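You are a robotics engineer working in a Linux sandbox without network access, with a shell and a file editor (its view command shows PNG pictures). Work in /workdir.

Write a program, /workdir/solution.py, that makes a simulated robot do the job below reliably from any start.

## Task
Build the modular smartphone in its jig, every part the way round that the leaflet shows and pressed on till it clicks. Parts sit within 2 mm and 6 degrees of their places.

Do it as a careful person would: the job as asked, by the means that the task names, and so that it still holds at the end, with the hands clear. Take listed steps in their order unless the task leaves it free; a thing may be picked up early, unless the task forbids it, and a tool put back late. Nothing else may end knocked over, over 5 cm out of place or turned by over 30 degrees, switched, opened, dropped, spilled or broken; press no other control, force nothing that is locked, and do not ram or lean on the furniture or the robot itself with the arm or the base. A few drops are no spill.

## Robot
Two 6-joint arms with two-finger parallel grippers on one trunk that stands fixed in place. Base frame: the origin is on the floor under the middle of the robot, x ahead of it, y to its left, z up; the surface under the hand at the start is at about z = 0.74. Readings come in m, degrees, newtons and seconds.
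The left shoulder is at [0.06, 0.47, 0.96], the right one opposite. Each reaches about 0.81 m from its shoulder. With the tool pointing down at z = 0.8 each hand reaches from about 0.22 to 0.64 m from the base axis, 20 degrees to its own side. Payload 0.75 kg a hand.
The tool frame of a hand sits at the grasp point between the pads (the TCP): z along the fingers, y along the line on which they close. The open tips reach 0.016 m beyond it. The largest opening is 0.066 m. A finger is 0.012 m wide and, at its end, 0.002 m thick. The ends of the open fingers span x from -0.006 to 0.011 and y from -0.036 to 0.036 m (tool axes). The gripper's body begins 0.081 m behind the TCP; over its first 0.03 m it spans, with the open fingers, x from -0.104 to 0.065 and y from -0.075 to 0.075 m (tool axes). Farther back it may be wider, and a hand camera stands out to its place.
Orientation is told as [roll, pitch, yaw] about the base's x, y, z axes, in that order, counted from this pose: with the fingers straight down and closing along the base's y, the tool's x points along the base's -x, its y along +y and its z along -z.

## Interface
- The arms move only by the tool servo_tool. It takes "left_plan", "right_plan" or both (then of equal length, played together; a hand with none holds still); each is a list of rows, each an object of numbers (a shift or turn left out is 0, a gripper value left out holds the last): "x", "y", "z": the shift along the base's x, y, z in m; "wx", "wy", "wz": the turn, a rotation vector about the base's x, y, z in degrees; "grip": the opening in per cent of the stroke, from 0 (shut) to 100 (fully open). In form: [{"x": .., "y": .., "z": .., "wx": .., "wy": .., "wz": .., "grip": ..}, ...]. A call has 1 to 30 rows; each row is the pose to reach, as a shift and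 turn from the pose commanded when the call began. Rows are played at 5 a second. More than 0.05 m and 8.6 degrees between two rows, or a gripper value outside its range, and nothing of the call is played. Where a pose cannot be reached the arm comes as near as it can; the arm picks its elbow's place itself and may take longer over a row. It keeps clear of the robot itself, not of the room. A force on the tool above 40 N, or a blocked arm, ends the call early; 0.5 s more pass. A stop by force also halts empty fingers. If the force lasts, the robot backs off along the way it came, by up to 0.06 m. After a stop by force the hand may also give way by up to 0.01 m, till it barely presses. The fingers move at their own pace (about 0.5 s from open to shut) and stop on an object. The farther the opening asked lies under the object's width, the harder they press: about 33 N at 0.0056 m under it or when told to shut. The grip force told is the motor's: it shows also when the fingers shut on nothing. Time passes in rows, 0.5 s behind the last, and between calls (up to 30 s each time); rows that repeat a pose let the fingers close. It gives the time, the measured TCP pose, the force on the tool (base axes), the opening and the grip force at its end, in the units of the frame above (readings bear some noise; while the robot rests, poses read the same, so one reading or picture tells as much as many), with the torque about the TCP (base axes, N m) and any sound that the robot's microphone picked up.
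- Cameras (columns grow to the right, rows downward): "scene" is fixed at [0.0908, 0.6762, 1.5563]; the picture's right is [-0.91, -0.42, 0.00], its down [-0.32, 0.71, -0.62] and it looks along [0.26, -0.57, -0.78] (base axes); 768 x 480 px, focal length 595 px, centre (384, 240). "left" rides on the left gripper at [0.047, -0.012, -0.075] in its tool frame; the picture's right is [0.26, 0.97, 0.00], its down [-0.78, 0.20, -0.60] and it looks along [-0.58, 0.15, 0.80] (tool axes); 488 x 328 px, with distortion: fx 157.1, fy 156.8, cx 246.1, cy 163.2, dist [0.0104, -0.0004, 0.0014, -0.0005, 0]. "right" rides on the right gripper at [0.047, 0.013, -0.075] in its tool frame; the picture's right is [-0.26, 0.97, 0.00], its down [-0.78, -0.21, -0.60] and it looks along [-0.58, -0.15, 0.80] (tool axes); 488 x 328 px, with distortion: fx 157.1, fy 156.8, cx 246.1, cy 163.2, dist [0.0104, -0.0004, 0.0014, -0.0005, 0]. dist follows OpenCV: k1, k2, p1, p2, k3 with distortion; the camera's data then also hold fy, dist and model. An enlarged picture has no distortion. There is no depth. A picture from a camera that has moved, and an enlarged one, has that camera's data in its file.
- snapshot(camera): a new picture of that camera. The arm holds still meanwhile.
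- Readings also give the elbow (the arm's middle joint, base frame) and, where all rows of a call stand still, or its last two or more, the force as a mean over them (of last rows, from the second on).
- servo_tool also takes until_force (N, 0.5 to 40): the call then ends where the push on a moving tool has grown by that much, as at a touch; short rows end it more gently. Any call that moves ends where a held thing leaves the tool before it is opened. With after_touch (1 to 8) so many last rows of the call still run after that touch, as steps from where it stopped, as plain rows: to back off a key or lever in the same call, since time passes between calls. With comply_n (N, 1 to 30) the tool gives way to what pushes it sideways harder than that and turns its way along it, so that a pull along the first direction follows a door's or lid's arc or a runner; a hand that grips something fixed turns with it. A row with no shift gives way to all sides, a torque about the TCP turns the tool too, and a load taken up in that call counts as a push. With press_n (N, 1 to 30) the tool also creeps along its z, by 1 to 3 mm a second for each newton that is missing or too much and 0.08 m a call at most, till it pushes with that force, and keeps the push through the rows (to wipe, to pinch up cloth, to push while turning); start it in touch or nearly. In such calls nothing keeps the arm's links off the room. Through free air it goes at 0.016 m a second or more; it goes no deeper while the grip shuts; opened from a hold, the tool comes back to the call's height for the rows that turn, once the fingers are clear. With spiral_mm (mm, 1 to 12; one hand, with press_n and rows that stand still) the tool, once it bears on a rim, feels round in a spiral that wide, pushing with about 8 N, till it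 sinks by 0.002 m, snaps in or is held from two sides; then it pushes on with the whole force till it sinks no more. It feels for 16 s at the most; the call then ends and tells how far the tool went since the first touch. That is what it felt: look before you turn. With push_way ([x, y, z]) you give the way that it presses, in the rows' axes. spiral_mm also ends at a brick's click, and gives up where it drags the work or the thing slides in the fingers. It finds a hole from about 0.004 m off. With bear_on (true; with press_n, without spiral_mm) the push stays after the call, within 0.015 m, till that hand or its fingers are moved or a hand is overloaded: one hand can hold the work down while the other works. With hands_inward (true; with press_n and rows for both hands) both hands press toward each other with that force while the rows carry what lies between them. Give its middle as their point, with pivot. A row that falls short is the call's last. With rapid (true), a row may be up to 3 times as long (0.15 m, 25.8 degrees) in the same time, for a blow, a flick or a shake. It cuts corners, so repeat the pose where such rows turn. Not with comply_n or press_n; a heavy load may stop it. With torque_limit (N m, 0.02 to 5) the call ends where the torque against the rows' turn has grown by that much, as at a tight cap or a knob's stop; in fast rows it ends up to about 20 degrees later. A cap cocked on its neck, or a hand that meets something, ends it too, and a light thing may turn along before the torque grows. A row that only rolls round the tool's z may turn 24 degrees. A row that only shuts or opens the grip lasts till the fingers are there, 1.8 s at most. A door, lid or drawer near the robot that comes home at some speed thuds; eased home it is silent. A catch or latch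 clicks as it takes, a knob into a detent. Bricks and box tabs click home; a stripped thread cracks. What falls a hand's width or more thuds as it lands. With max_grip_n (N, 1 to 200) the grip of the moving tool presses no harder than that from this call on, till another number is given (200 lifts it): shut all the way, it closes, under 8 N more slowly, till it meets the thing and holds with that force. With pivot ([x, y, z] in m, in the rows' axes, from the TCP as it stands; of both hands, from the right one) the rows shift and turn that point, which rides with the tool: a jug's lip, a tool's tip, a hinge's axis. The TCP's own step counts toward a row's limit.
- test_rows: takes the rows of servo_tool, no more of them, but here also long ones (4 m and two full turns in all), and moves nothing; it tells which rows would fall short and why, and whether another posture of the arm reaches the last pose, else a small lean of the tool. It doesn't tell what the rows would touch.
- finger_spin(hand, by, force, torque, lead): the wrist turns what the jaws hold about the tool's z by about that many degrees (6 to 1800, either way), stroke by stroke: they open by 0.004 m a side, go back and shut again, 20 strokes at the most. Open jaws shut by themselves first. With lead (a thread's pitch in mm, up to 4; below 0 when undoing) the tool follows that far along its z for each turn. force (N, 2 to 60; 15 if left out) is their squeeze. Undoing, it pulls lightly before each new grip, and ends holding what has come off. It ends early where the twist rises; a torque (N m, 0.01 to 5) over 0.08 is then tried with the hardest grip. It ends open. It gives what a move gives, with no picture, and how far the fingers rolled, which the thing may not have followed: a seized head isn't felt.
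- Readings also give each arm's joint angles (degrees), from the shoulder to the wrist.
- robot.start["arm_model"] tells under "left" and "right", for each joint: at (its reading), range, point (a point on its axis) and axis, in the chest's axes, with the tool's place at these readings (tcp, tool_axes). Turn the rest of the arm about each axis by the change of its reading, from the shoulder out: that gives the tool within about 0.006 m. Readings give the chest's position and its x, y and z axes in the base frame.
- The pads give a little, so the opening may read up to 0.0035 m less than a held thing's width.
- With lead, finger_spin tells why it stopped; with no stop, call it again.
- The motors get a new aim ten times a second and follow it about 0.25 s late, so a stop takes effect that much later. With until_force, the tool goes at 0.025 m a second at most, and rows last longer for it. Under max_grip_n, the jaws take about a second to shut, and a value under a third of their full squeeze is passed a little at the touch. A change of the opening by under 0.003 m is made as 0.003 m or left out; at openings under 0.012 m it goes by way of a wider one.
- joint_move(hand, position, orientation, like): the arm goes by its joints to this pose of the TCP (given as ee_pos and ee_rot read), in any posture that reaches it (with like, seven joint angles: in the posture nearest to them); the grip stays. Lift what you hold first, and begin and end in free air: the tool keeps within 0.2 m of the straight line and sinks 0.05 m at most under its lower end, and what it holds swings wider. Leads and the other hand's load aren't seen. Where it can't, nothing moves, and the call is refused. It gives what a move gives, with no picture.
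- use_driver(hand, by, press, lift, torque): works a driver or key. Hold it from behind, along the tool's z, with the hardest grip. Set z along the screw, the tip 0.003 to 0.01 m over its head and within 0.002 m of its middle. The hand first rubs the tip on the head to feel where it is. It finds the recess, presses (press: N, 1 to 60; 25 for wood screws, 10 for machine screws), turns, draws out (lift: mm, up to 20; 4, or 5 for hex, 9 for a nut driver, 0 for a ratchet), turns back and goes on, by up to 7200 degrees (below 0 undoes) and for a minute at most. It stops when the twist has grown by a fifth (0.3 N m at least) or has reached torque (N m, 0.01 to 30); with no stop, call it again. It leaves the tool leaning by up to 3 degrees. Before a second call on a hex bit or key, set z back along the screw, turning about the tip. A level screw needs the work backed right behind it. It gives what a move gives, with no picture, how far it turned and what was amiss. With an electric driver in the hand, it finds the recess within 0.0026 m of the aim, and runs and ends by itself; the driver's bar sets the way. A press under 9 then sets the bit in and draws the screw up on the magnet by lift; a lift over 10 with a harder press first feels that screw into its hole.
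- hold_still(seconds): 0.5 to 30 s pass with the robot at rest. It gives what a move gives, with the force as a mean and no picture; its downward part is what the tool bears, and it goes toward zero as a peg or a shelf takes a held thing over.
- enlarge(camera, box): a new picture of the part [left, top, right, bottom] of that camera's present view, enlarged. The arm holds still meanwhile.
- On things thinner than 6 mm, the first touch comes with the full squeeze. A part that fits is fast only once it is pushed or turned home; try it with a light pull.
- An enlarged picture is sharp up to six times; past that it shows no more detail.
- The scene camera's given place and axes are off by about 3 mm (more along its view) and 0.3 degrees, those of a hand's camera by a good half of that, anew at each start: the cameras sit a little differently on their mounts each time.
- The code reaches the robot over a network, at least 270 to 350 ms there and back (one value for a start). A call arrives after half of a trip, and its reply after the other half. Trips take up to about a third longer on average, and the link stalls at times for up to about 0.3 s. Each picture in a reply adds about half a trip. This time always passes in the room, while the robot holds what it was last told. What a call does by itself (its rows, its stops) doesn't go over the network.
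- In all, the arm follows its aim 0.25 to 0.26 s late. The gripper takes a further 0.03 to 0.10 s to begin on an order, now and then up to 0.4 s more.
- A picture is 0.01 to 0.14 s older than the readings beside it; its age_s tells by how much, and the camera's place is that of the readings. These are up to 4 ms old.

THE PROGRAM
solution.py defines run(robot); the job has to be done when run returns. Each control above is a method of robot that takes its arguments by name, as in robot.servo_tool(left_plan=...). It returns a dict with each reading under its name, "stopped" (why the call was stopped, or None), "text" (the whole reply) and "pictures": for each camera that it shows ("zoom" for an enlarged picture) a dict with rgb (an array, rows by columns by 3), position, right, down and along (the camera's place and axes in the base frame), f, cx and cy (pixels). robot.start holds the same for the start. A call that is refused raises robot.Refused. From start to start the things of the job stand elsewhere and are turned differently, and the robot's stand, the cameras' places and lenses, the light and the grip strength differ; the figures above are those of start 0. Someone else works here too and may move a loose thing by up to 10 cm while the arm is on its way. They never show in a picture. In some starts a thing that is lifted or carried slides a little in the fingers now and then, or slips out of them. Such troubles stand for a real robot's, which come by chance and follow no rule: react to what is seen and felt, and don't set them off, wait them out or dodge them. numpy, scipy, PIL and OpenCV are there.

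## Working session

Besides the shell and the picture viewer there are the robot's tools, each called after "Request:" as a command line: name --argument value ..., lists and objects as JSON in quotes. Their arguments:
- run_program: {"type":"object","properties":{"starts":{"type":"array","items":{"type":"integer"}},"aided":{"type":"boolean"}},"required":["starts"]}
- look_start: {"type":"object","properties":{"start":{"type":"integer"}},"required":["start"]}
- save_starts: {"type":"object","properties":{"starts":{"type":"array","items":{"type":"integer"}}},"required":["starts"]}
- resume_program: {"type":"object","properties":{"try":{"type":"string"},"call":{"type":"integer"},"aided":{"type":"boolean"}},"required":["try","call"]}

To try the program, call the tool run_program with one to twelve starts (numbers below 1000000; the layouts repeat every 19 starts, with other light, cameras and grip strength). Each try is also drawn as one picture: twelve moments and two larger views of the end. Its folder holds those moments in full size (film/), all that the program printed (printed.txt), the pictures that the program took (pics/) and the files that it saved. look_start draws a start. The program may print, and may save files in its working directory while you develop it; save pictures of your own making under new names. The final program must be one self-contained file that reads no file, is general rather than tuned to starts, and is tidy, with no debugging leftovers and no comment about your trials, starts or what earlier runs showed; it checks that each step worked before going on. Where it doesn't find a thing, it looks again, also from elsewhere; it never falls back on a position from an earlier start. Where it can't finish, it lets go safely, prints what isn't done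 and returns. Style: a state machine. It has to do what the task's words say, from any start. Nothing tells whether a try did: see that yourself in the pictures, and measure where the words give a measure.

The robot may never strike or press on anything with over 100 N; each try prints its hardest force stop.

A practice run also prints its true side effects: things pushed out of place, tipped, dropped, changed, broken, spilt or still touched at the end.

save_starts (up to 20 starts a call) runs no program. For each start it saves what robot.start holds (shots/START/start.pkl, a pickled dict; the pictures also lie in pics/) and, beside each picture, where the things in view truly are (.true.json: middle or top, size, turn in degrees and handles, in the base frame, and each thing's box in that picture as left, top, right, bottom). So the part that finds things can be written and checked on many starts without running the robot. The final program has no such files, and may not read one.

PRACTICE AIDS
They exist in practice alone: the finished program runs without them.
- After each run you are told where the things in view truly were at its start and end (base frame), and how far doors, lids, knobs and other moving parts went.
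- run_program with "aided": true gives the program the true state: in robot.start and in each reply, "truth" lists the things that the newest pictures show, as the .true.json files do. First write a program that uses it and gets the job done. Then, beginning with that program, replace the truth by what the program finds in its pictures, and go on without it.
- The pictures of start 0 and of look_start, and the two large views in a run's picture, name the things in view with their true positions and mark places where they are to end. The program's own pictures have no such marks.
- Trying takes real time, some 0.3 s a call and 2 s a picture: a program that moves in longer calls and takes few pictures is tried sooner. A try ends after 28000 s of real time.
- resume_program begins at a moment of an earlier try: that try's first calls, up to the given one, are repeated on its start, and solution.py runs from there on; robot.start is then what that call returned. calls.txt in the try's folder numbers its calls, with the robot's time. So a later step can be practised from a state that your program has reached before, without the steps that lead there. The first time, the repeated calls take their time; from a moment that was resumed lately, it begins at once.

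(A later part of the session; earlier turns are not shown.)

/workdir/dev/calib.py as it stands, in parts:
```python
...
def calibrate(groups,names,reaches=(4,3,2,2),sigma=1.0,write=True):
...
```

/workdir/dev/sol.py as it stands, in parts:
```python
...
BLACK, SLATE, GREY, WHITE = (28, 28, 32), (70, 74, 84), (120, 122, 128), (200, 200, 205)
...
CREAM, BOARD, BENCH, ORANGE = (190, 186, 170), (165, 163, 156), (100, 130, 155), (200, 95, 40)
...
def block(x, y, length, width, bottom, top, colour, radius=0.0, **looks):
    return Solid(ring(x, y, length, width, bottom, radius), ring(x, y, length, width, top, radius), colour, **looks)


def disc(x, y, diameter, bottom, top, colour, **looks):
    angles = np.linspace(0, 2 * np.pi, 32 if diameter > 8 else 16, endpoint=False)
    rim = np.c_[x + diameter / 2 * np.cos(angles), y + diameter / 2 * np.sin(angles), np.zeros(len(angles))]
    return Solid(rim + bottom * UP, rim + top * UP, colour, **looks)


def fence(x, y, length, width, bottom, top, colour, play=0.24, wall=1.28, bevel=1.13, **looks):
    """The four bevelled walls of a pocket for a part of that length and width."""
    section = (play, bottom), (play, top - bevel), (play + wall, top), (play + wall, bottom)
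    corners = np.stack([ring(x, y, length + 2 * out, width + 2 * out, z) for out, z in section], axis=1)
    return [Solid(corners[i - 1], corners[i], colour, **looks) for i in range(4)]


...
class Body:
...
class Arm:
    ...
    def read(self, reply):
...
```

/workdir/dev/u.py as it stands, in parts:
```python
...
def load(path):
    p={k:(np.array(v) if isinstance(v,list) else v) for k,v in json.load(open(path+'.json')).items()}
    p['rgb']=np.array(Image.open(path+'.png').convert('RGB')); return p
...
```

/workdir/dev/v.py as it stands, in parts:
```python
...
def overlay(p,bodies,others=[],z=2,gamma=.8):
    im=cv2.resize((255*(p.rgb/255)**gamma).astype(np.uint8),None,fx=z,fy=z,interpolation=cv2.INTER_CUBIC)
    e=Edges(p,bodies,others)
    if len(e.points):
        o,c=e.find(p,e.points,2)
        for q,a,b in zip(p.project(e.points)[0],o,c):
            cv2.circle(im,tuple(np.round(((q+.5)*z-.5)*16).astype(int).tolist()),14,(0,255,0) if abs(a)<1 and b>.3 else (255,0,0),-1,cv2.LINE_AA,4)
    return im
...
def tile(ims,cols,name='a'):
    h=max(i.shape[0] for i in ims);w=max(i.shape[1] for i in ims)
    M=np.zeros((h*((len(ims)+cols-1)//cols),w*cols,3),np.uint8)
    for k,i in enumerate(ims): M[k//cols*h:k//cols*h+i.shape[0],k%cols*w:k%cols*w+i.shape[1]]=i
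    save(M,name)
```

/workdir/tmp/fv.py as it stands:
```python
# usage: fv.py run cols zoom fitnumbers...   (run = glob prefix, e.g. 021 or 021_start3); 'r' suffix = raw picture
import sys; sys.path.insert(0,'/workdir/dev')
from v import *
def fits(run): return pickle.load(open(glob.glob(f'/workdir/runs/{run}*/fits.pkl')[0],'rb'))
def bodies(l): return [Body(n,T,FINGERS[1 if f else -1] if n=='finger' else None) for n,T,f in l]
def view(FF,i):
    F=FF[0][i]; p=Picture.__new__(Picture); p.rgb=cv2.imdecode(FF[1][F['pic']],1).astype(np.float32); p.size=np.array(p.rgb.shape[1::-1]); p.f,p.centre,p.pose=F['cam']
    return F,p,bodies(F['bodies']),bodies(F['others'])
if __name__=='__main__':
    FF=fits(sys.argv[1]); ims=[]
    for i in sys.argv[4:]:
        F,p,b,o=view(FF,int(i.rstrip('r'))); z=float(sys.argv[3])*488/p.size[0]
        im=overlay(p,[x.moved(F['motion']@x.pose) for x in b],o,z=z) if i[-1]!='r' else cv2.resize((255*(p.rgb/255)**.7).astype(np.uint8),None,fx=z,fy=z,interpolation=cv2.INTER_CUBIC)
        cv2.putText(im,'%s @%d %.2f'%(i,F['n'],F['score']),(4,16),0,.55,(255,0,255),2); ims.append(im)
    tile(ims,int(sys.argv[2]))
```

Request:
run_program --starts '[3,1,10,18]' --aided true

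```text
start 3: the program ran to its end; ended at 108 s after 38 calls; force stops 0; side effects: none; picture: runs/020_start3/film.png
truly, at the start (base frame, m): slim black battery middle [0.3, -0.275, 0.743], turned -71.0 degrees; green logic board middle [0.445, 0.375, 0.754], turned -75.0 degrees; blue socket board middle [0.316, 0.336, 0.755], turned -75.0 degrees; large silver camera middle [0.319, -0.009, 0.755], turned -86.0 degrees; gold camera middle [0.366, 0.416, 0.755], turned -75.0 degrees; small red camera middle [0.323, -0.069, 0.755], turned -86.0 degrees; grey earpiece middle [0.377, 0.357, 0.754], turned -75.0 degrees; black speaker box middle [0.407, -0.118, 0.755], turned -86.0 degrees; white card reader middle [0.351, 0.474, 0.754], turned -75.0 degrees; purple headphone module middle [0.333, -0.129, 0.755], turned -86.0 degrees; copper vibration module middle [0.434, 0.434, 0.754], turned -75.0 degrees; chip shield middle [0.419, 0.492, 0.754], turned -75.0 degrees; amber flex strip middle [0.261, -0.074, 0.755], turned -86.0 degrees; orange back shell middle [0.3, 0.146, 0.751], turned -73.0 degrees; black lens bezel middle [0.29, 0.432, 0.754], turned -75.0 degrees; smartphone frame middle [0.423, 0.14, 0.757], turned -90.0 degrees
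truly, at the end (base frame, m): slim black battery middle [0.3, -0.275, 0.743], turned -71.0 degrees; green logic board middle [0.445, 0.375, 0.754], turned -75.0 degrees; blue socket board middle [0.316, 0.336, 0.755], turned -75.0 degrees; large silver camera middle [0.319, -0.009, 0.755], turned -86.0 degrees; gold camera middle [0.366, 0.416, 0.755], turned -75.0 degrees; small red camera middle [0.323, -0.069, 0.755], turned -86.0 degrees; grey earpiece middle [0.377, 0.357, 0.754], turned -75.0 degrees; black speaker box middle [0.407, -0.118, 0.755], turned -86.0 degrees; white card reader middle [0.351, 0.474, 0.754], turned -75.0 degrees; purple headphone module middle [0.333, -0.129, 0.755], turned -86.0 degrees; copper vibration module middle [0.434, 0.434, 0.754], turned -75.0 degrees; chip shield middle [0.419, 0.492, 0.754], turned -75.0 degrees; orange back shell middle [0.3, 0.146, 0.751], turned -73.0 degrees; black lens bezel middle [0.29, 0.432, 0.754], turned -75.0 degrees; large yellow plug middle [0.318, -0.521, 0.744], turned 0.0 degrees; small red plug middle [0.368, -0.52, 0.744], turned 0.0 degrees
trouble not everything is seen

start 1: the program ran to its end; ended at 66 s after 20 calls; force stops 0; side effects: none; picture: runs/020_start1/film.png
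truly, at the start (base frame, m): slim black battery middle [0.397, -0.167, 0.743], turned 169.0 degrees; green logic board middle [0.534, 0.481, 0.754], turned -71.0 degrees; blue socket board middle [0.408, 0.433, 0.755], turned -71.0 degrees; large silver camera middle [0.357, 0.071, 0.755], turned -88.0 degrees; gold camera middle [0.454, 0.517, 0.755], turned -71.0 degrees; small red camera middle [0.359, 0.011, 0.755], turned -88.0 degrees; grey earpiece middle [0.468, 0.458, 0.754], turned -71.0 degrees; black speaker box middle [0.44, -0.042, 0.755], turned -88.0 degrees; white card reader middle [0.434, 0.574, 0.754], turned -71.0 degrees; purple headphone module middle [0.366, -0.049, 0.755], turned -88.0 degrees; copper vibration module middle [0.52, 0.539, 0.754], turned -71.0 degrees; chip shield middle [0.501, 0.596, 0.754], turned -71.0 degrees; amber flex strip middle [0.296, 0.009, 0.755], turned -88.0 degrees; orange back shell middle [0.322, 0.262, 0.751], turned -83.0 degrees; black lens bezel middle [0.376, 0.528, 0.754], turned -71.0 degrees; module board middle [0.374, 0.011, 0.746], turned -88.0 degrees
truly, at the end (base frame, m): slim black battery middle [0.397, -0.167, 0.743], turned 169.0 degrees; green logic board middle [0.534, 0.481, 0.754], turned -71.0 degrees; blue socket board middle [0.408, 0.433, 0.755], turned -71.0 degrees; large silver camera middle [0.357, 0.071, 0.755], turned -88.0 degrees; gold camera middle [0.454, 0.517, 0.755], turned -71.0 degrees; grey earpiece middle [0.468, 0.458, 0.754], turned -71.0 degrees; black speaker box middle [0.44, -0.042, 0.755], turned -88.0 degrees; white card reader middle [0.434, 0.574, 0.754], turned -71.0 degrees; purple headphone module middle [0.366, -0.049, 0.755], turned -88.0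 degrees; copper vibration module middle [0.52, 0.539, 0.754], turned -71.0 degrees; chip shield middle [0.501, 0.596, 0.754], turned -71.0 degrees; amber flex strip middle [0.296, 0.009, 0.755], turned -88.0 degrees; orange back shell middle [0.322, 0.262, 0.751], turned -83.0 degrees; black lens bezel middle [0.376, 0.528, 0.754], turned -71.0 degrees; smartphone frame middle [0.473, 0.24, 0.757], turned -90.0 degrees; module board middle [0.374, 0.011, 0.746], turned -88.0 degrees

start 10: the program ran to its end; ended at 89 s after 27 calls; force stops 0; side effects: none; picture: runs/020_start10/film.png
truly, at the start (base frame, m): slim black battery middle [0.293, -0.106, 0.746], turned 101.0 degrees; green logic board middle [0.43, 0.424, 0.754], turned -94.0 degrees; blue socket board middle [0.295, 0.428, 0.755], turned -94.0 degrees; large silver camera middle [0.323, 0.068, 0.755], turned -90.0 degrees; gold camera middle [0.368, 0.488, 0.755], turned -94.0 degrees; small red camera middle [0.322, 0.008, 0.755], turned -90.0 degrees; grey earpiece middle [0.36, 0.428, 0.754], turned -94.0 degrees; black speaker box middle [0.402, -0.047, 0.755], turned -90.0 degrees; white card reader middle [0.372, 0.548, 0.754], turned -94.0 degrees; purple headphone module middle [0.327, -0.052, 0.755], turned -90.0 degrees; copper vibration module middle [0.438, 0.483, 0.754], turned -94.0 degrees; chip shield middle [0.442, 0.543, 0.754], turned -94.0 degrees; amber flex strip middle [0.259, 0.009, 0.755], turned -90.0 degrees; orange back shell middle [0.27, 0.251, 0.751], turned -94.0 degrees; black lens bezel middle [0.301, 0.527, 0.754], turned -94.0 degrees; module board middle [0.337, 0.008, 0.746], turned -90.0 degrees
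truly, at the end (base frame, m): slim black battery middle [0.293, -0.106, 0.746], turned 101.0 degrees; green logic board middle [0.43, 0.424, 0.754], turned -94.0 degrees; blue socket board middle [0.295, 0.428, 0.755], turned -94.0 degrees; large silver camera middle [0.323, 0.068, 0.755], turned -90.0 degrees; gold camera middle [0.368, 0.488, 0.755], turned -94.0 degrees; small red camera middle [0.322, 0.008, 0.755], turned -90.0 degrees; grey earpiece middle [0.36, 0.428, 0.754], turned -94.0 degrees; black speaker box middle [0.402, -0.047, 0.755], turned -90.0 degrees; white card reader middle [0.372, 0.548, 0.754], turned -94.0 degrees; purple headphone module middle [0.327, -0.052, 0.755], turned -90.0 degrees; copper vibration module middle [0.438, 0.483, 0.754], turned -94.0 degrees; chip shield middle [0.442, 0.543, 0.754], turned -94.0 degrees; amber flex strip middle [0.259, 0.009, 0.755], turned -90.0 degrees; orange back shell middle [0.27, 0.251, 0.751], turned -94.0 degrees; black lens bezel middle [0.301, 0.527, 0.754], turned -94.0 degrees; smartphone frame middle [0.423, 0.24, 0.757], turned -90.0 degrees

start 18: the program ran to its end; ended at 65 s after 20 calls; force stops 0; side effects: none; picture: runs/020_start18/film.png
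truly, at the start (base frame, m): slim black battery middle [0.551, -0.051, 0.743], turned -120.0 degrees; green logic board middle [0.381, 0.415, 0.754], turned -89.0 degrees; blue socket board middle [0.246, 0.407, 0.755], turned -89.0 degrees; large silver camera middle [0.313, 0.058, 0.755], turned -85.0 degrees; gold camera middle [0.314, 0.473, 0.755], turned -89.0 degrees; small red camera middle [0.318, -0.002, 0.755], turned -85.0 degrees; grey earpiece middle [0.311, 0.413, 0.754], turned -89.0 degrees; black speaker box middle [0.402, -0.05, 0.755], turned -85.0 degrees; white card reader middle [0.313, 0.533, 0.754], turned -89.0 degrees; purple headphone module middle [0.328, -0.061, 0.755], turned -85.0 degrees; copper vibration module middle [0.384, 0.475, 0.754], turned -89.0 degrees; chip shield middle [0.383, 0.535, 0.754], turned -89.0 degrees; amber flex strip middle [0.255, -0.007, 0.755], turned -85.0 degrees; orange back shell middle [0.224, 0.236, 0.751], turned 76.0 degrees; black lens bezel middle [0.243, 0.506, 0.754], turned -89.0 degrees; module board middle [0.333, -0.001, 0.746], turned -85.0 degrees
truly, at the end (base frame, m): slim black battery middle [0.551, -0.051, 0.743], turned -120.0 degrees; green logic board middle [0.381, 0.415, 0.754], turned -89.0 degrees; blue socket board middle [0.246, 0.407, 0.755], turned -89.0 degrees; large silver camera middle [0.313, 0.058, 0.755], turned -85.0 degrees; gold camera middle [0.314, 0.473, 0.755], turned -89.0 degrees; small red camera middle [0.318, -0.002, 0.755], turned -85.0 degrees; grey earpiece middle [0.311, 0.413, 0.754], turned -89.0 degrees; black speaker box middle [0.402, -0.05, 0.755], turned -85.0 degrees; white card reader middle [0.313, 0.533, 0.754], turned -89.0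 degrees; copper vibration module middle [0.384, 0.475, 0.754], turned -89.0 degrees; chip shield middle [0.383, 0.535, 0.754], turned -89.0 degrees; amber flex strip middle [0.255, -0.007, 0.755], turned -85.0 degrees; orange back shell middle [0.224, 0.236, 0.751], turned 76.0 degrees; black lens bezel middle [0.243, 0.506, 0.754], turned -89.0 degrees; smartphone frame middle [0.373, 0.24, 0.757], turned -90.0 degrees; module board middle [0.333, -0.001, 0.746], turned -85.0 degrees
```

```bash
cd /workdir && cat runs/020_start1/log.txt; cat runs/020_start3/log.txt | cut -c1-110 | head -90; ls runs/020_start3/pics | head -40
```

```text
== survey ['battery'] @0 t=0
    L travel @1 (1) [-1.09  0.15  3.88 -0.2  -0.4  -0.2 ] Fz 0.4 open 66.0
    R travel @2 (1) [-1.17  1.47  7.4   1.   -0.1   0.1 ] Fz -0.9 open 66.0
      fit#0 @4 jig 0.66 [-1.99 -1.53  0.   -0.   -0.    0.1 ]
      fit#1 @4 jig 0.54 [  -2.75   -1.63   -0.      0.     -0.   -179.84]
      fit#2 @4 jig 0.11 [ 2.31 -1.05  0.   -0.   -0.   95.84]
      fit#3 @4 jig 0.12 [  3.     5.06   0.    -0.     0.   -88.75]
      fit#4 @5 left board 0.38 [-2.94 -0.41 -0.    0.    0.    0.88]
      fit#5 @5 left board 0.82 [  -3.1    -0.52   -0.     -0.      0.   -179.29]
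      fit#6 @5 left board 0.13 [-3.13 -0.45  0.   -0.    0.   81.71]
      fit#7 @5 left board 0.11 [ -3.65  -0.53  -0.     0.    -0.   -98.85]
      fit#8 @6 right board 0.64 [-2.03  3.52  0.    0.   -0.    1.55]
      fit#9 @6 right board 0.32 [  -2.89    3.47    0.     -0.      0.   -178.35]
      fit#10 @6 right board 0.24 [-13.48 -11.97  -0.    -0.     0.    91.59]
      fit#11 @6 right board 0.26 [ 12.59 -11.22   0.    -0.    -0.   -88.38]
      fit#12 @7 back shell 0.69 [-8.38 -4.18 -2.44  0.17  0.24  1.18]
      fit#13 @7 back shell 0.74 [  -8.34   -4.17   -2.42   -0.37    0.29 -178.83]
      fit#14 @7 back shell 0.09 [ 9.58 -8.33 -0.23  4.55 15.5  75.13]
      fit#15 @7 back shell 0.12 [  -5.68    6.39    1.62   -5.25    9.39 -102.88]
      fit#16 @8 battery 0.99 [-5.23  8.63 -3.71  0.   -0.37  1.05]
      fit#17 @8 battery 0.31 [  8.25   5.86  -2.59  -8.31   0.13 165.7 ]
      fit#18 @8 battery 0.41 [  3.79   2.06  -0.4  -10.47  -0.6  102.61]
      fit#19 @8 battery 0.43 [  2.47   1.    -1.82   5.96  -3.1  -91.99]
    L travel @9 (1) [-3.5   0.18 -7.36  0.6   0.8  -0.  ] Fz -0.6 open 66.0
      fit#20 @10 finger 0.99 [-1.16 -2.07 -0.61 -0.01  0.    0.03]
      fit#21 @11 jig 0.36 [ -2.28  23.69 -12.56  -8.85  -0.59   1.08]
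      fit#22 @11 jig 0.95 [-0.57 10.62  0.94 -0.18  2.57  4.28]
      fit#23 @11 jig 0.95 [-0.57 10.61  0.94 -0.17  2.57  4.28]
    L travel @12 (1) [-1.18  2.64 -2.28 -0.72  1.69  0.44] Fz 0.2 open 66.0
      fit#24 @13 jig 0.94 [ 0.24 -1.08  0.15  0.18 -0.06 -0.02]
    L travel @14 (1) [ 4.86 -3.35 10.43  1.06 -0.92 -0.15] Fz -0.2 open 66.0
    R travel @16 (2) [ -2.3   -6.76 -23.8   -2.12   0.8   -0.45] Fz -1.0 open 66.0
      fit#25 @17 finger 1.00 [ 1.38 -1.19  0.63  0.04 -0.   -0.07]
      fit#26 @18 jig 0.94 [ 1.09  4.35 -2.11 -1.51  0.47 -0.26]
    R travel @19 (1) [ 3.12 -2.35 -1.51 -1.98 -0.28 -1.93] Fz 0.4 open 66.0
      fit#27 @20 jig 0.96 [-0.4  -0.08 -0.97  0.06 -0.01  0.17]
left [-1.49 -0.14  0.25  1.46 -2.25  2.18] [-2.77 -0.11 -0.93] [-3.01  0.44 -1.03  0.    0.    0.  ] [ 0.    0.    0.    0.07 -0.09  0.01]
right [-0.18 -0.18  0.47  0.76 -1.77 -0.64] [-3.06 -6.64 -0.7 ] [-3.04 -6.89 -0.29  0.    0.    0.  ] [ 0.    0.    0.   -0.06 -0.08  0.03]
== survey ['battery'] @0 t=0
    L travel @1 (1) [-1.44  0.35  5.09 -0.9  -0.2  -0.  ] Fz 1.0 open 66.0
    R travel @2 (1) [-1.16 -0.72  4.81  1.    0.2  -0.1 ] Fz 0.4 open 66.0
      fit#0 @4 jig 0.05 [-1.42 -1.04 -0.    0.   -0.    0.81]
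      fit#1 @4 jig 0.05 [  -2.52   -1.02   -0.      0.      0.   -179.19]
      fit#2 @4 jig 0.05 [-0.62 -4.89  0.    0.   -0.   83.96]
      fit#3 @4 jig 0.04 [ -4.27   3.22  -0.    -0.    -0.   -90.12]
      fit#4 @5 jig 0.07 [ 2.76 -0.09  0.   -0.    0.    4.37]
      fit#5 @5 jig 0.07 [   2.79   -0.1     0.     -0.     -0.   -175.67]
      fit#6 @5 jig 0.04 [11.23  1.1  -0.    0.    0.   91.29]
      fit#7 @5 jig 0.05 [  6.15   4.94  -0.    -0.     0.   -90.08]
      fit#8 @6 jig 0.05 [ 2.58  1.03 -0.   -0.    0.    0.8 ]
      fit#9 @6 jig 0.05 [   1.28    1.08   -0.     -0.     -0.   -179.19]
      fit#10 @6 jig 0.04 [ 4.32 -3.3  -0.    0.   -0.   89.8 ]
      fit#11 @6 jig 0.06 [  7.04   4.21  -0.    -0.    -0.   -96.04]
      fit#12 @7 left board 0.42 [ 4.99  3.64 -0.   -0.    0.    2.68]
      fit#13 @7 left board 0.25 [   5.68    4.2    -0.     -0.      0.   -177.04]
      fit#14 @7 left board 0.09 [ 5.04  3.06  0.    0.   -0.   82.55]
      fit#15 @7 left board 0.10 [  4.84   3.35  -0.     0.     0.   -96.48]
      fit#16 @8 left board 0.41 [ 4.26  0.25 -0.   -0.    0.   -3.29]
      fit#17 @8 left board 0.25 [  5.16   0.71  -0.     0.    -0.   176.97]
      fit#18 @8 left board 0.09 [ 4.39 -0.31  0.   -0.   -0.   97.4 ]
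      fit#19 @8 left board 0.07 [  4.5   -7.02   0.    -0.    -0.   -84.77]
      fit#20 @9 left board 0.25 [-2.14 -1.87 -0.    0.   -0.    2.96]
      fit#21 @9 left board 0.41 [  -1.47   -1.29   -0.      0.      0.   -177.28]
      fit#22 @9 left board 0.11 [-1.36 -0.9  -0.   -0.    0.   83.59]
      fit#23 @9 left board 0.10 [ -1.52  -0.7   -0.     0.    -0.   -97.55]
      fit#24 @10 right board 0.42 [-0.68  3.31 -0.    0.    0.   -1.32]
      fit#25 @10 right board 0.27 [  0.01   3.89  -0.     0.    -0.   178.23]
      fit#26 @10 right board 0.27 [ 14.54 -11.55   0.     0.     0.    88.23]
      fit#27 @10 right board 0.28 [ 14.53 -11.57   0.    -0.     0.   -91.77]
      fit#28 @11 right board 0.45 [-1.02  3.23 -0.    0.    0.    4.65]
      fit#29 @11 right board 0.26 [  -0.42    3.9    -0.     -0.      0.   -175.78]
      fit#30 @11 right board 0.06 [ -8.38 -10.55  -0.     0.    -0.    86.03]
      fit#31 @11 right board 0.22 [  7.23 -10.58   0.     0.     0.   -85.82]
      fit#32 @12 right board 0.33 [ 1.38 -1.21  0.    0.   -0.   -3.04]
      fit#33 @12 right board 0.30 [  1.37  -1.22   0.     0.    -0.   176.96]
      fit#34 @12 right board 0.18 [-14.74  12.31  -0.    -0.     0.    86.97]
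      fit#35 @12 right board 0.21 [ 17.02  10.62   0.    -0.     0.   -93.04]
      fit#36 @13 back shell 0.92 [ 9.76  0.36 -6.74  0.27  0.23 -0.57]
      fit#37 @13 back shell 0.63 [  9.76   0.32  -6.82   0.27  -0.04 179.43]
      fit#38 @13 back shell 0.12 [ 6.25 -5.03  1.21 -3.96 -5.98 73.04]
      fit#39 @13 back shell 0.11 [   7.99    5.67    2.19    0.88   -6.38 -104.53]
      fit#40 @14 battery 0.44 [-2.17 -2.96  0.33 -6.37  2.56 -4.33]
      fit#41 @14 battery 0.33 [ -5.48  -2.93   0.33   3.51   9.84 175.8 ]
      fit#42 @14 battery 0.33 [-5.34 -5.85  1.09 -6.25 15.69 79.97]
      fit#43 @14 battery 0.46 [ -3.63  -3.92  -0.21 -10.43  -4.69 -95.57]
      fit#44 @15 battery 0.22 [ -1.23   0.97   0.64 -12.38   2.44  -1.42]
      fit#45 @15 battery 0.09 [ -3.88   1.94   0.98  16.85  22.03 177.26]
      fit#46 @15 battery 0.10 [ -8.25  14.94   1.25 -10.09 -11.37  89.1 ]
      fit#47 @15 battery 0.20 [  0.12  -5.92   1.41  -3.48  -4.64 -90.76]
      fit#48 @16 battery 0.34 [ 1.81 -1.7   0.86 -6.3   2.92 -5.12]
      fit#49 @16 battery 0.42 [  7.53   0.35   1.89   4.4    9.43 174.77]
      fit#50 @16 battery 0.33 [ 0.54  2.87 -1.2   0.23 -0.27 90.15]
      fit#51 @16 battery 0.54 [  0.48  -2.12   0.69 -10.87  -3.88 -97.14]
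    L travel @17 (1) [ 1.64  1.27 -7.19  1.3   0.2  -0.1 ] Fz -1.1 open 66.0
    R travel @18 (1) [-0.03 -0.96 -6.59 -1.3   0.1   0.  ] Fz -0.9 open 66.0
      fit#52 @20 jig 0.76 [ 0.24  0.12 -0.   -0.    0.   -0.06]
      fit#53 @20 jig 0.43 [  0.23   0.32  -0.     0.     0.   179.95]
      fit#54 @20 jig 0.16 [-2.52  1.52  0.   -0.    0.   89.99]
      fit#55 @20 jig 0.09 [ -0.91  -3.03  -0.    -0.     0.   -86.81]
      fit#56 @21 left board 0.40 [ 5.04  3.63 -0.   -0.    0.    2.71]
      fit#57 @21 left board 0.25 [   5.69    4.21   -0.      0.     -0.   -177.04]
      fit#58 @21 left board 0.09 [ 5.04  3.09  0.    0.   -0.   82.58]
      fit#59 @21 left board 0.10 [  4.82   3.35   0.     0.     0.   -96.45]
      fit#60 @22 left board 0.41 [ 4.35  0.24 -0.   -0.    0.   -3.25]
      fit#61 @22 left board 0.25 [  5.17   0.71  -0.     0.     0.   176.97]
      fit#62 @22 left board 0.09 [ 4.34 -0.31  0.   -0.    0.   97.37]
      fit#63 @22 left board 0.07 [  3.22  -8.53   0.     0.    -0.   -83.62]
      fit#64 @23 left board 0.25 [-2.14 -1.87 -0.    0.   -0.    2.96]
      fit#65 @23 left board 0.41 [  -1.47   -1.29   -0.      0.      0.   -177.27]
      fit#66 @23 left board 0.10 [-1.37 -0.91 -0.   -0.    0.   83.61]
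      fit#67 @23 left board 0.09 [ -1.57  -0.69  -0.    -0.    -0.   -97.53]
      fit#68 @24 right board 0.45 [-0.7   3.31 -0.    0.    0.   -1.31]
      fit#69 @24 right board 0.27 [ -0.01   3.91  -0.     0.    -0.   178.24]
      fit#70 @24 right board 0.27 [ 14.53 -11.53   0.     0.    -0.    88.23]
      fit#71 @24 right board 0.27 [ 14.52 -11.55   0.    -0.     0.   -91.76]
      fit#72 @25 right board 0.46 [-1.05  3.22 -0.    0.    0.    4.67]
      fit#73 @25 right board 0.27 [  -0.43    3.91   -0.     -0.      0.   -175.78]
      fit#74 @25 right board 0.32 [-15.79 -12.26   0.    -0.    -0.    94.19]
      fit#75 @25 right board 0.27 [-15.75 -12.26  -0.    -0.    -0.   -85.79]
      fit#76 @26 right board 0.33 [ 1.38 -1.21  0.    0.   -0.   -3.04]
      fit#77 @26 right board 0.29 [  1.38  -1.22   0.     0.    -0.   176.96]
      fit#78 @26 right board 0.18 [-14.74  12.31  -0.    -0.     0.    86.97]
      fit#79 @26 right board 0.21 [ 17.02  10.62   0.    -0.     0.   -93.04]
      fit#80 @27 battery 0.92 [14.53 -0.81 -9.9  -0.02  0.43  1.01]
      fit#81 @27 battery 0.56 [  13.15    0.14   -6.26    6.57    1.82 -177.27]
      fit#82 @27 battery 0.41 [-0.95  1.44  0.16  4.24  2.06 93.47]
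      fit#83 @27 battery 0.29 [-11.85   3.01   9.93 -10.08  -1.8  -89.35]
    L travel @29 (2) [-2.85 -4.19  1.92 -2.1   0.2   0.1 ] Fz -1.0 open 66.0
000_left.json
000_left.png
000_right.json
000_right.png
000_scene.json
000_scene.png
004_scene.json
004_scene.png
005_zoom.json
005_zoom.png
007_zoom.json
007_zoom.png
008_zoom.json
008_zoom.png
009_zoom.json
009_zoom.png
011_zoom.json
011_zoom.png
012_zoom.json
012_zoom.png
013_zoom.json
013_zoom.png
015_zoom.json
015_zoom.png
016_zoom.json
016_zoom.png
017_zoom.json
017_zoom.png
019_zoom.json
019_zoom.png
021_zoom.json
021_zoom.png
022_zoom.json
022_zoom.png
026_scene.json
026_scene.png
027_zoom.json
027_zoom.png
028_zoom.json
028_zoom.png
```

```bash
cd /workdir && python tmp/fv.py 020_start3 3 1 0 52 12 24 36 80 && cp tmp/a.png tmp/b.png && python tmp/fv.py 020_start1/ 3 1 0 1 5 8 12 13
```

```text
Traceback (most recent call last):
  File "/workdir/tmp/fv.py", line 10, in <module>
    FF=fits(sys.argv[1]); ims=[]
  File "/workdir/tmp/fv.py", line 4, in fits
    def fits(run): return pickle.load(open(glob.glob(f'/workdir/runs/{run}*/fits.pkl')[0],'rb'))
                                           ~~~~~~~~~~~~~~~~~~~~~~~~~~~~~~~~~~~~~~~~~~~^^^
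IndexError: list index out of range
```

View /workdir/tmp/b.png

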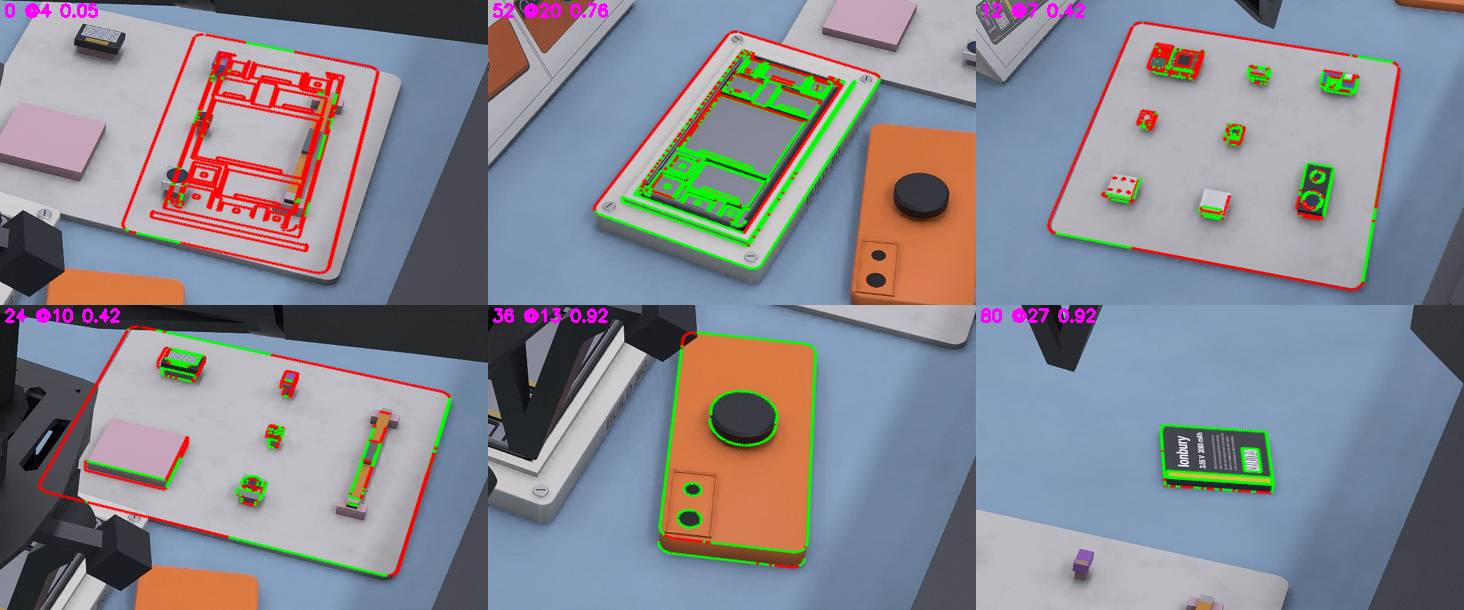

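```bash
cd /workdir && sed -i "s|glob.glob(f'/workdir/runs/{run}\*/fits.pkl')\[0\]|sorted(glob.glob(f'/workdir/runs/{run}*/fits.pkl'))[0]|" tmp/fv.py && python tmp/fv.py 020_start1 3 1 0 1 5 8 12 13; grep -h "fit#" runs/020_start10/log.txt runs/020_start18/log.txt | awk '{print $3,$4,$5}' | tr '\n' ';'
```

```text
jig 0.80 [-0.94;jig 0.61 [;jig 0.13 [;jig 0.14 [;left board 0.69;left board 0.32;left board 0.12;left board 0.11;right board 0.74;right board 0.34;right board 0.09;right board 0.14;back shell 0.44;back shell 0.53;back shell 0.08;back shell 0.03;back shell 0.44;back shell 0.52;back shell 0.06;back shell 0.06;back shell 0.53;back shell 0.44;back shell 0.05;back shell 0.04;battery 0.69 [;battery 0.64 [;battery 0.43 [-22.48;battery 0.63 [-29.04;back shell 0.68;back shell 0.79;back shell 0.10;back shell 0.12;finger 0.94 [-0.15;jig 0.31 [-5.25;jig 0.91 [-1.33;jig 0.91 [-1.34;jig 0.90 [-1.7;finger 1.00 [;jig 0.91 [-5.08;jig 0.94 [-1.15;jig 0.90 [;jig 0.53 [;jig 0.12 [-1.3;jig 0.12 [;left board 0.69;left board 0.39;left board 0.31;left board 0.32;right board 0.91;right board 0.55;right board 0.36;right board 0.41;back shell 0.61;back shell 0.47;back shell 0.02;back shell 0.24;battery 1.00 [-0.04;battery 0.50 [;battery 0.15 [;battery 0.28 [;finger 0.92 [;jig 0.92 [-3.9;jig 0.94 [-0.52;finger 1.00 [-0.12;jig 0.94 [-7.;jig 0.93 [-0.31;
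```

View /workdir/tmp/a.png

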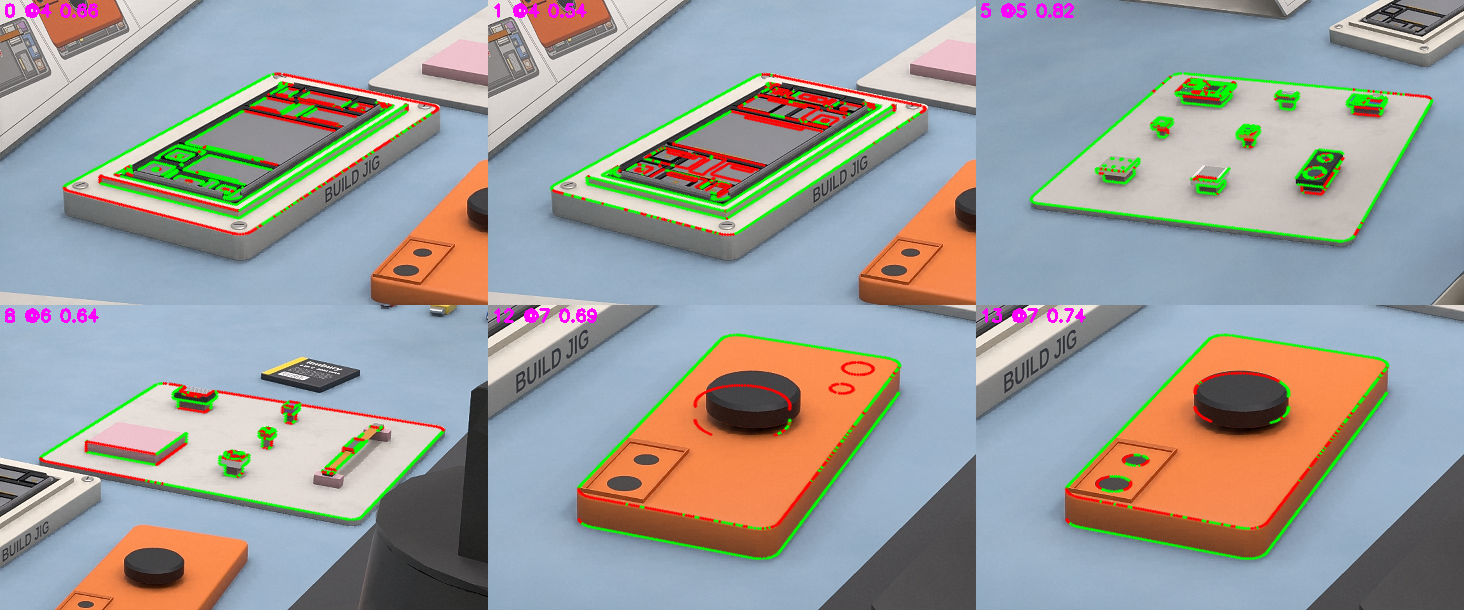

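```bash
cd /workdir && cat dev/calib.py tmp/c8.py
```

```text
"""joint fit of template parameters. group = dict(views=[(picture,[(shape,pose)],others)], frame, doubt, M)"""
from v import *
import sol
def shapes(P):
    ns={}; exec(open('/workdir/dev/p0_head.py').read()+build.models(P,True),ns)
    S=dict(ns['SHAPES']); S['f-1']=ns['FINGERS'][-1]; S['f1']=ns['FINGERS'][1]; return S
def ends(solids):
    ss=[s for s in solids if not s.vague]
    return np.vstack([s.corners[s.edges[:,0]] for s in ss]),np.vstack([s.corners[s.edges[:,1]] for s in ss])
def calibrate(groups,names,reaches=(4,3,2,2),sigma=1.0,write=True):
    P=build.params(); P0=dict(P)
    for reach in reaches:
        S=shapes(P); E0={k:ends(v) for k,v in S.items()}; dE=[]
        for n in names:
            S2=shapes({**P,n:P[n]+.01}); dE.append({k:[(a-b)/.01 for a,b in zip(ends(v),E0[k])] for k,v in S2.items()})
        N=len(names); H=np.eye(N)/sigma**2; g=np.array([P0[n]-P[n] for n in names])/sigma**2; sc=[]
        for G in groups:
            mk=lambda:[(p,[Body(k,G['M']@T,S[k]) for k,T in bs],ot) for p,bs,ot in G['views']]
            fit=Fit(*mk()[0],G['M']@G['frame'],G['doubt'],(reach,)); G['M']=fit.motion@G['M']; sc.append(fit.score); G['score']=fit.score
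            A=[];B=[];r=[];w=[]
            for p,bodies,ot in mk():
                e=Edges(p,bodies,ot)
                if not len(e.points): continue
                o,c=e.find(p,e.points,reach); gw=e.slopes(p,e.points,np.eye(4))[:,:3]
                J=np.zeros((len(o),N))
                for j in range(N):
                    a,b=[np.vstack([dE[j][b.name][i]@b.pose[:3,:3].T for b in bodies]) for i in(0,1)]
                    J[:,j]=np.sum(gw*(a[e.edge]*(1-e.share[:,None])+b[e.edge]*e.share[:,None]),1)
                A.append(e.slopes(p,e.points,G['M']@G['frame']));B.append(J);r.append(o);w.append(c/(1+(o/(.6*reach))**2)**2)
            A,B,r,w=np.vstack(A),np.vstack(B),np.concatenate(r),np.concatenate(w)
            Haa=A.T@(w[:,None]*A)+np.diag(1/np.array(G['doubt'],float)**2);Hab=A.T@(w[:,None]*B);K=np.linalg.solve(Haa,Hab)
            H+=B.T@(w[:,None]*B)-Hab.T@K; g+=B.T@(w*r)-K.T@(A.T@(w*r))
        d=np.linalg.solve(H,g)
        for n,x in zip(names,d): P[n]+=x
        print('reach',reach,'score %.3f min %.3f'%(np.mean(sc),np.min(sc)))
    sd=np.sqrt(np.diag(np.linalg.inv(H)))
    print(', '.join('%s %g>%.2f(%.2f)'%(n,P0[n],P[n],s) for n,s in zip(names,sd)))
    if write: build.setp(**{n:round(P[n],2) for n in names})
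    return shapes(P)
CAMS={'left':pose((47.09,-11.61,-75.3),Rotation.from_matrix([[0.25608,-0.77672,-0.57544],[0.96665,0.20483,0.1537],[-0.00152,-0.59561,0.80327]]).as_matrix())}
def tagged(run):
    st,log=pickle.load(open(glob.glob(f'/workdir/runs/{run}*/log.pkl')[0],'rb')); out=[]; last=st
    for n,k,r,t in log:
        if 'left_ee_pos' in r: last=r
        if 'tag' in k:
            h=k['camera']; out.append((k['tag'],h,Picture(r['pictures']['zoom']),readpose(last,h),last[h+'_grip_width']*1e3))
    return st,out
import sys; sys.path.insert(0,'/workdir/dev'); sys.path.insert(0,'/workdir/tmp')
from fv import *
from calib import calibrate
FF=fits('019'); G=[]
for i in (1,2,6,7,8,10,12,17,18,21,23,28,29,34):
    F=FF[i]; p,b,o=views(F)[0]
    G.append(dict(views=[(p,[(x.name,x.pose) for x in b[:1]],o+[x.moved(F['motion']@x.pose) for x in b[1:]])],frame=b[0].pose,doubt=(5,5,5,3,3,3),M=F['motion']))
S=calibrate(G,'jigz rimz jigl jigw jigr nestl nestw rimw frr flol flow flor wallh play wall bevel padw padin'.split(),(3,2,2,2),write=True)
print([round(g['score'],2) for g in G])
ims=[]
for g in [G[i] for i in(0,2,6,13)]:
    p,b,o=g['views'][0]; ims.append(overlay(p,[Body(k,g['M']@T,S[k]) for k,T in b],o,z=1.7))
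tile(ims,2)
```

```bash
cd /workdir && python - <<'EOF'
s=open('dev/p1_models.tpl').read()
old=s[s.index('    "back shell": ['):s.index('    "lens bezel": [')]
new='''    "back shell": [block(0, 0, <shel=152>, <shew=72>, 0, <sheh=11.15>, ORANGE, <sher=6.91>),
                   disc(<knox=6>, 0, <knod=34>, <knob=15.2>, <knot=21.01>, BLACK), disc(<knox>, 0, 24, <sheh>, <knob>, BLACK, vague=True),
                   *fence(<bfx=-52>, <bfy=22>, 40, 20, <sheh>, <sheh> + <bfh=1.5>, ORANGE, vague=True),
                   disc(<ho1x=-62>, <hoy=22>, <hol1=11.61>, <sheh>, <sheh> + 0.05, (55, 55, 55)), disc(<ho2x=-42>, <hoy>, <hol2=8.56>, <sheh>, <sheh> + 0.05, (55, 55, 55))],
'''
open('dev/p1_models.tpl','w').write(s.replace(old,new))
EOF
cat > tmp/c9.py <<'EOF'
import sys; sys.path.insert(0,'/workdir/dev'); sys.path.insert(0,'/workdir/tmp')
from fv import *
from calib import calibrate
G=[]
for run in ('020_start1','020_start3','020_start10','020_start18'):
    FF=pickle.load(open(f'runs/{run}/fits.pkl','rb'))
    ids=[i for i,F in enumerate(FF[0]) if F['bodies'][0][0]=='back shell']
    i=max(ids,key=lambda i:FF[0][i]['score']); F,p,b,o=view(FF,i)
    G.append(dict(views=[(p,[(x.name,x.pose) for x in b],[])],frame=b[0].pose,doubt=(8,8,8,.4,.4,3),M=F['motion']))
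S=calibrate(G,'sheh sher knox knod knob knot ho1x ho2x hoy hol1 hol2'.split(),(6,4,3,2,2),write=False,sigma=2)
print([round(g['score'],2) for g in G])
ims=[]
for g in G:
    p,b,o=g['views'][0]; ims.append(overlay(p,[Body(k,g['M']@T,S[k]) for k,T in b],o,z=1.1))
tile(ims,2)
EOF
python tmp/c9.py
```

```text
reach 6 score 0.788 min 0.608
reach 4 score 0.837 min 0.614
reach 3 score 0.839 min 0.614
reach 2 score 0.840 min 0.614
reach 2 score 0.844 min 0.614
sheh 11.15>10.45(0.03), sher 6.91>6.96(0.10), knox 6>5.91(0.05), knod 34>33.85(0.05), knob 15.2>14.39(0.06), knot 21.01>21.09(0.05), ho1x -62>-61.47(0.08), ho2x -42>-41.44(0.10), hoy 22>22.13(0.05), hol1 11.61>11.69(0.09), hol2 8.56>8.65(0.11)
[np.float64(0.9), np.float64(0.98), np.float64(0.88), np.float64(0.61)]
```

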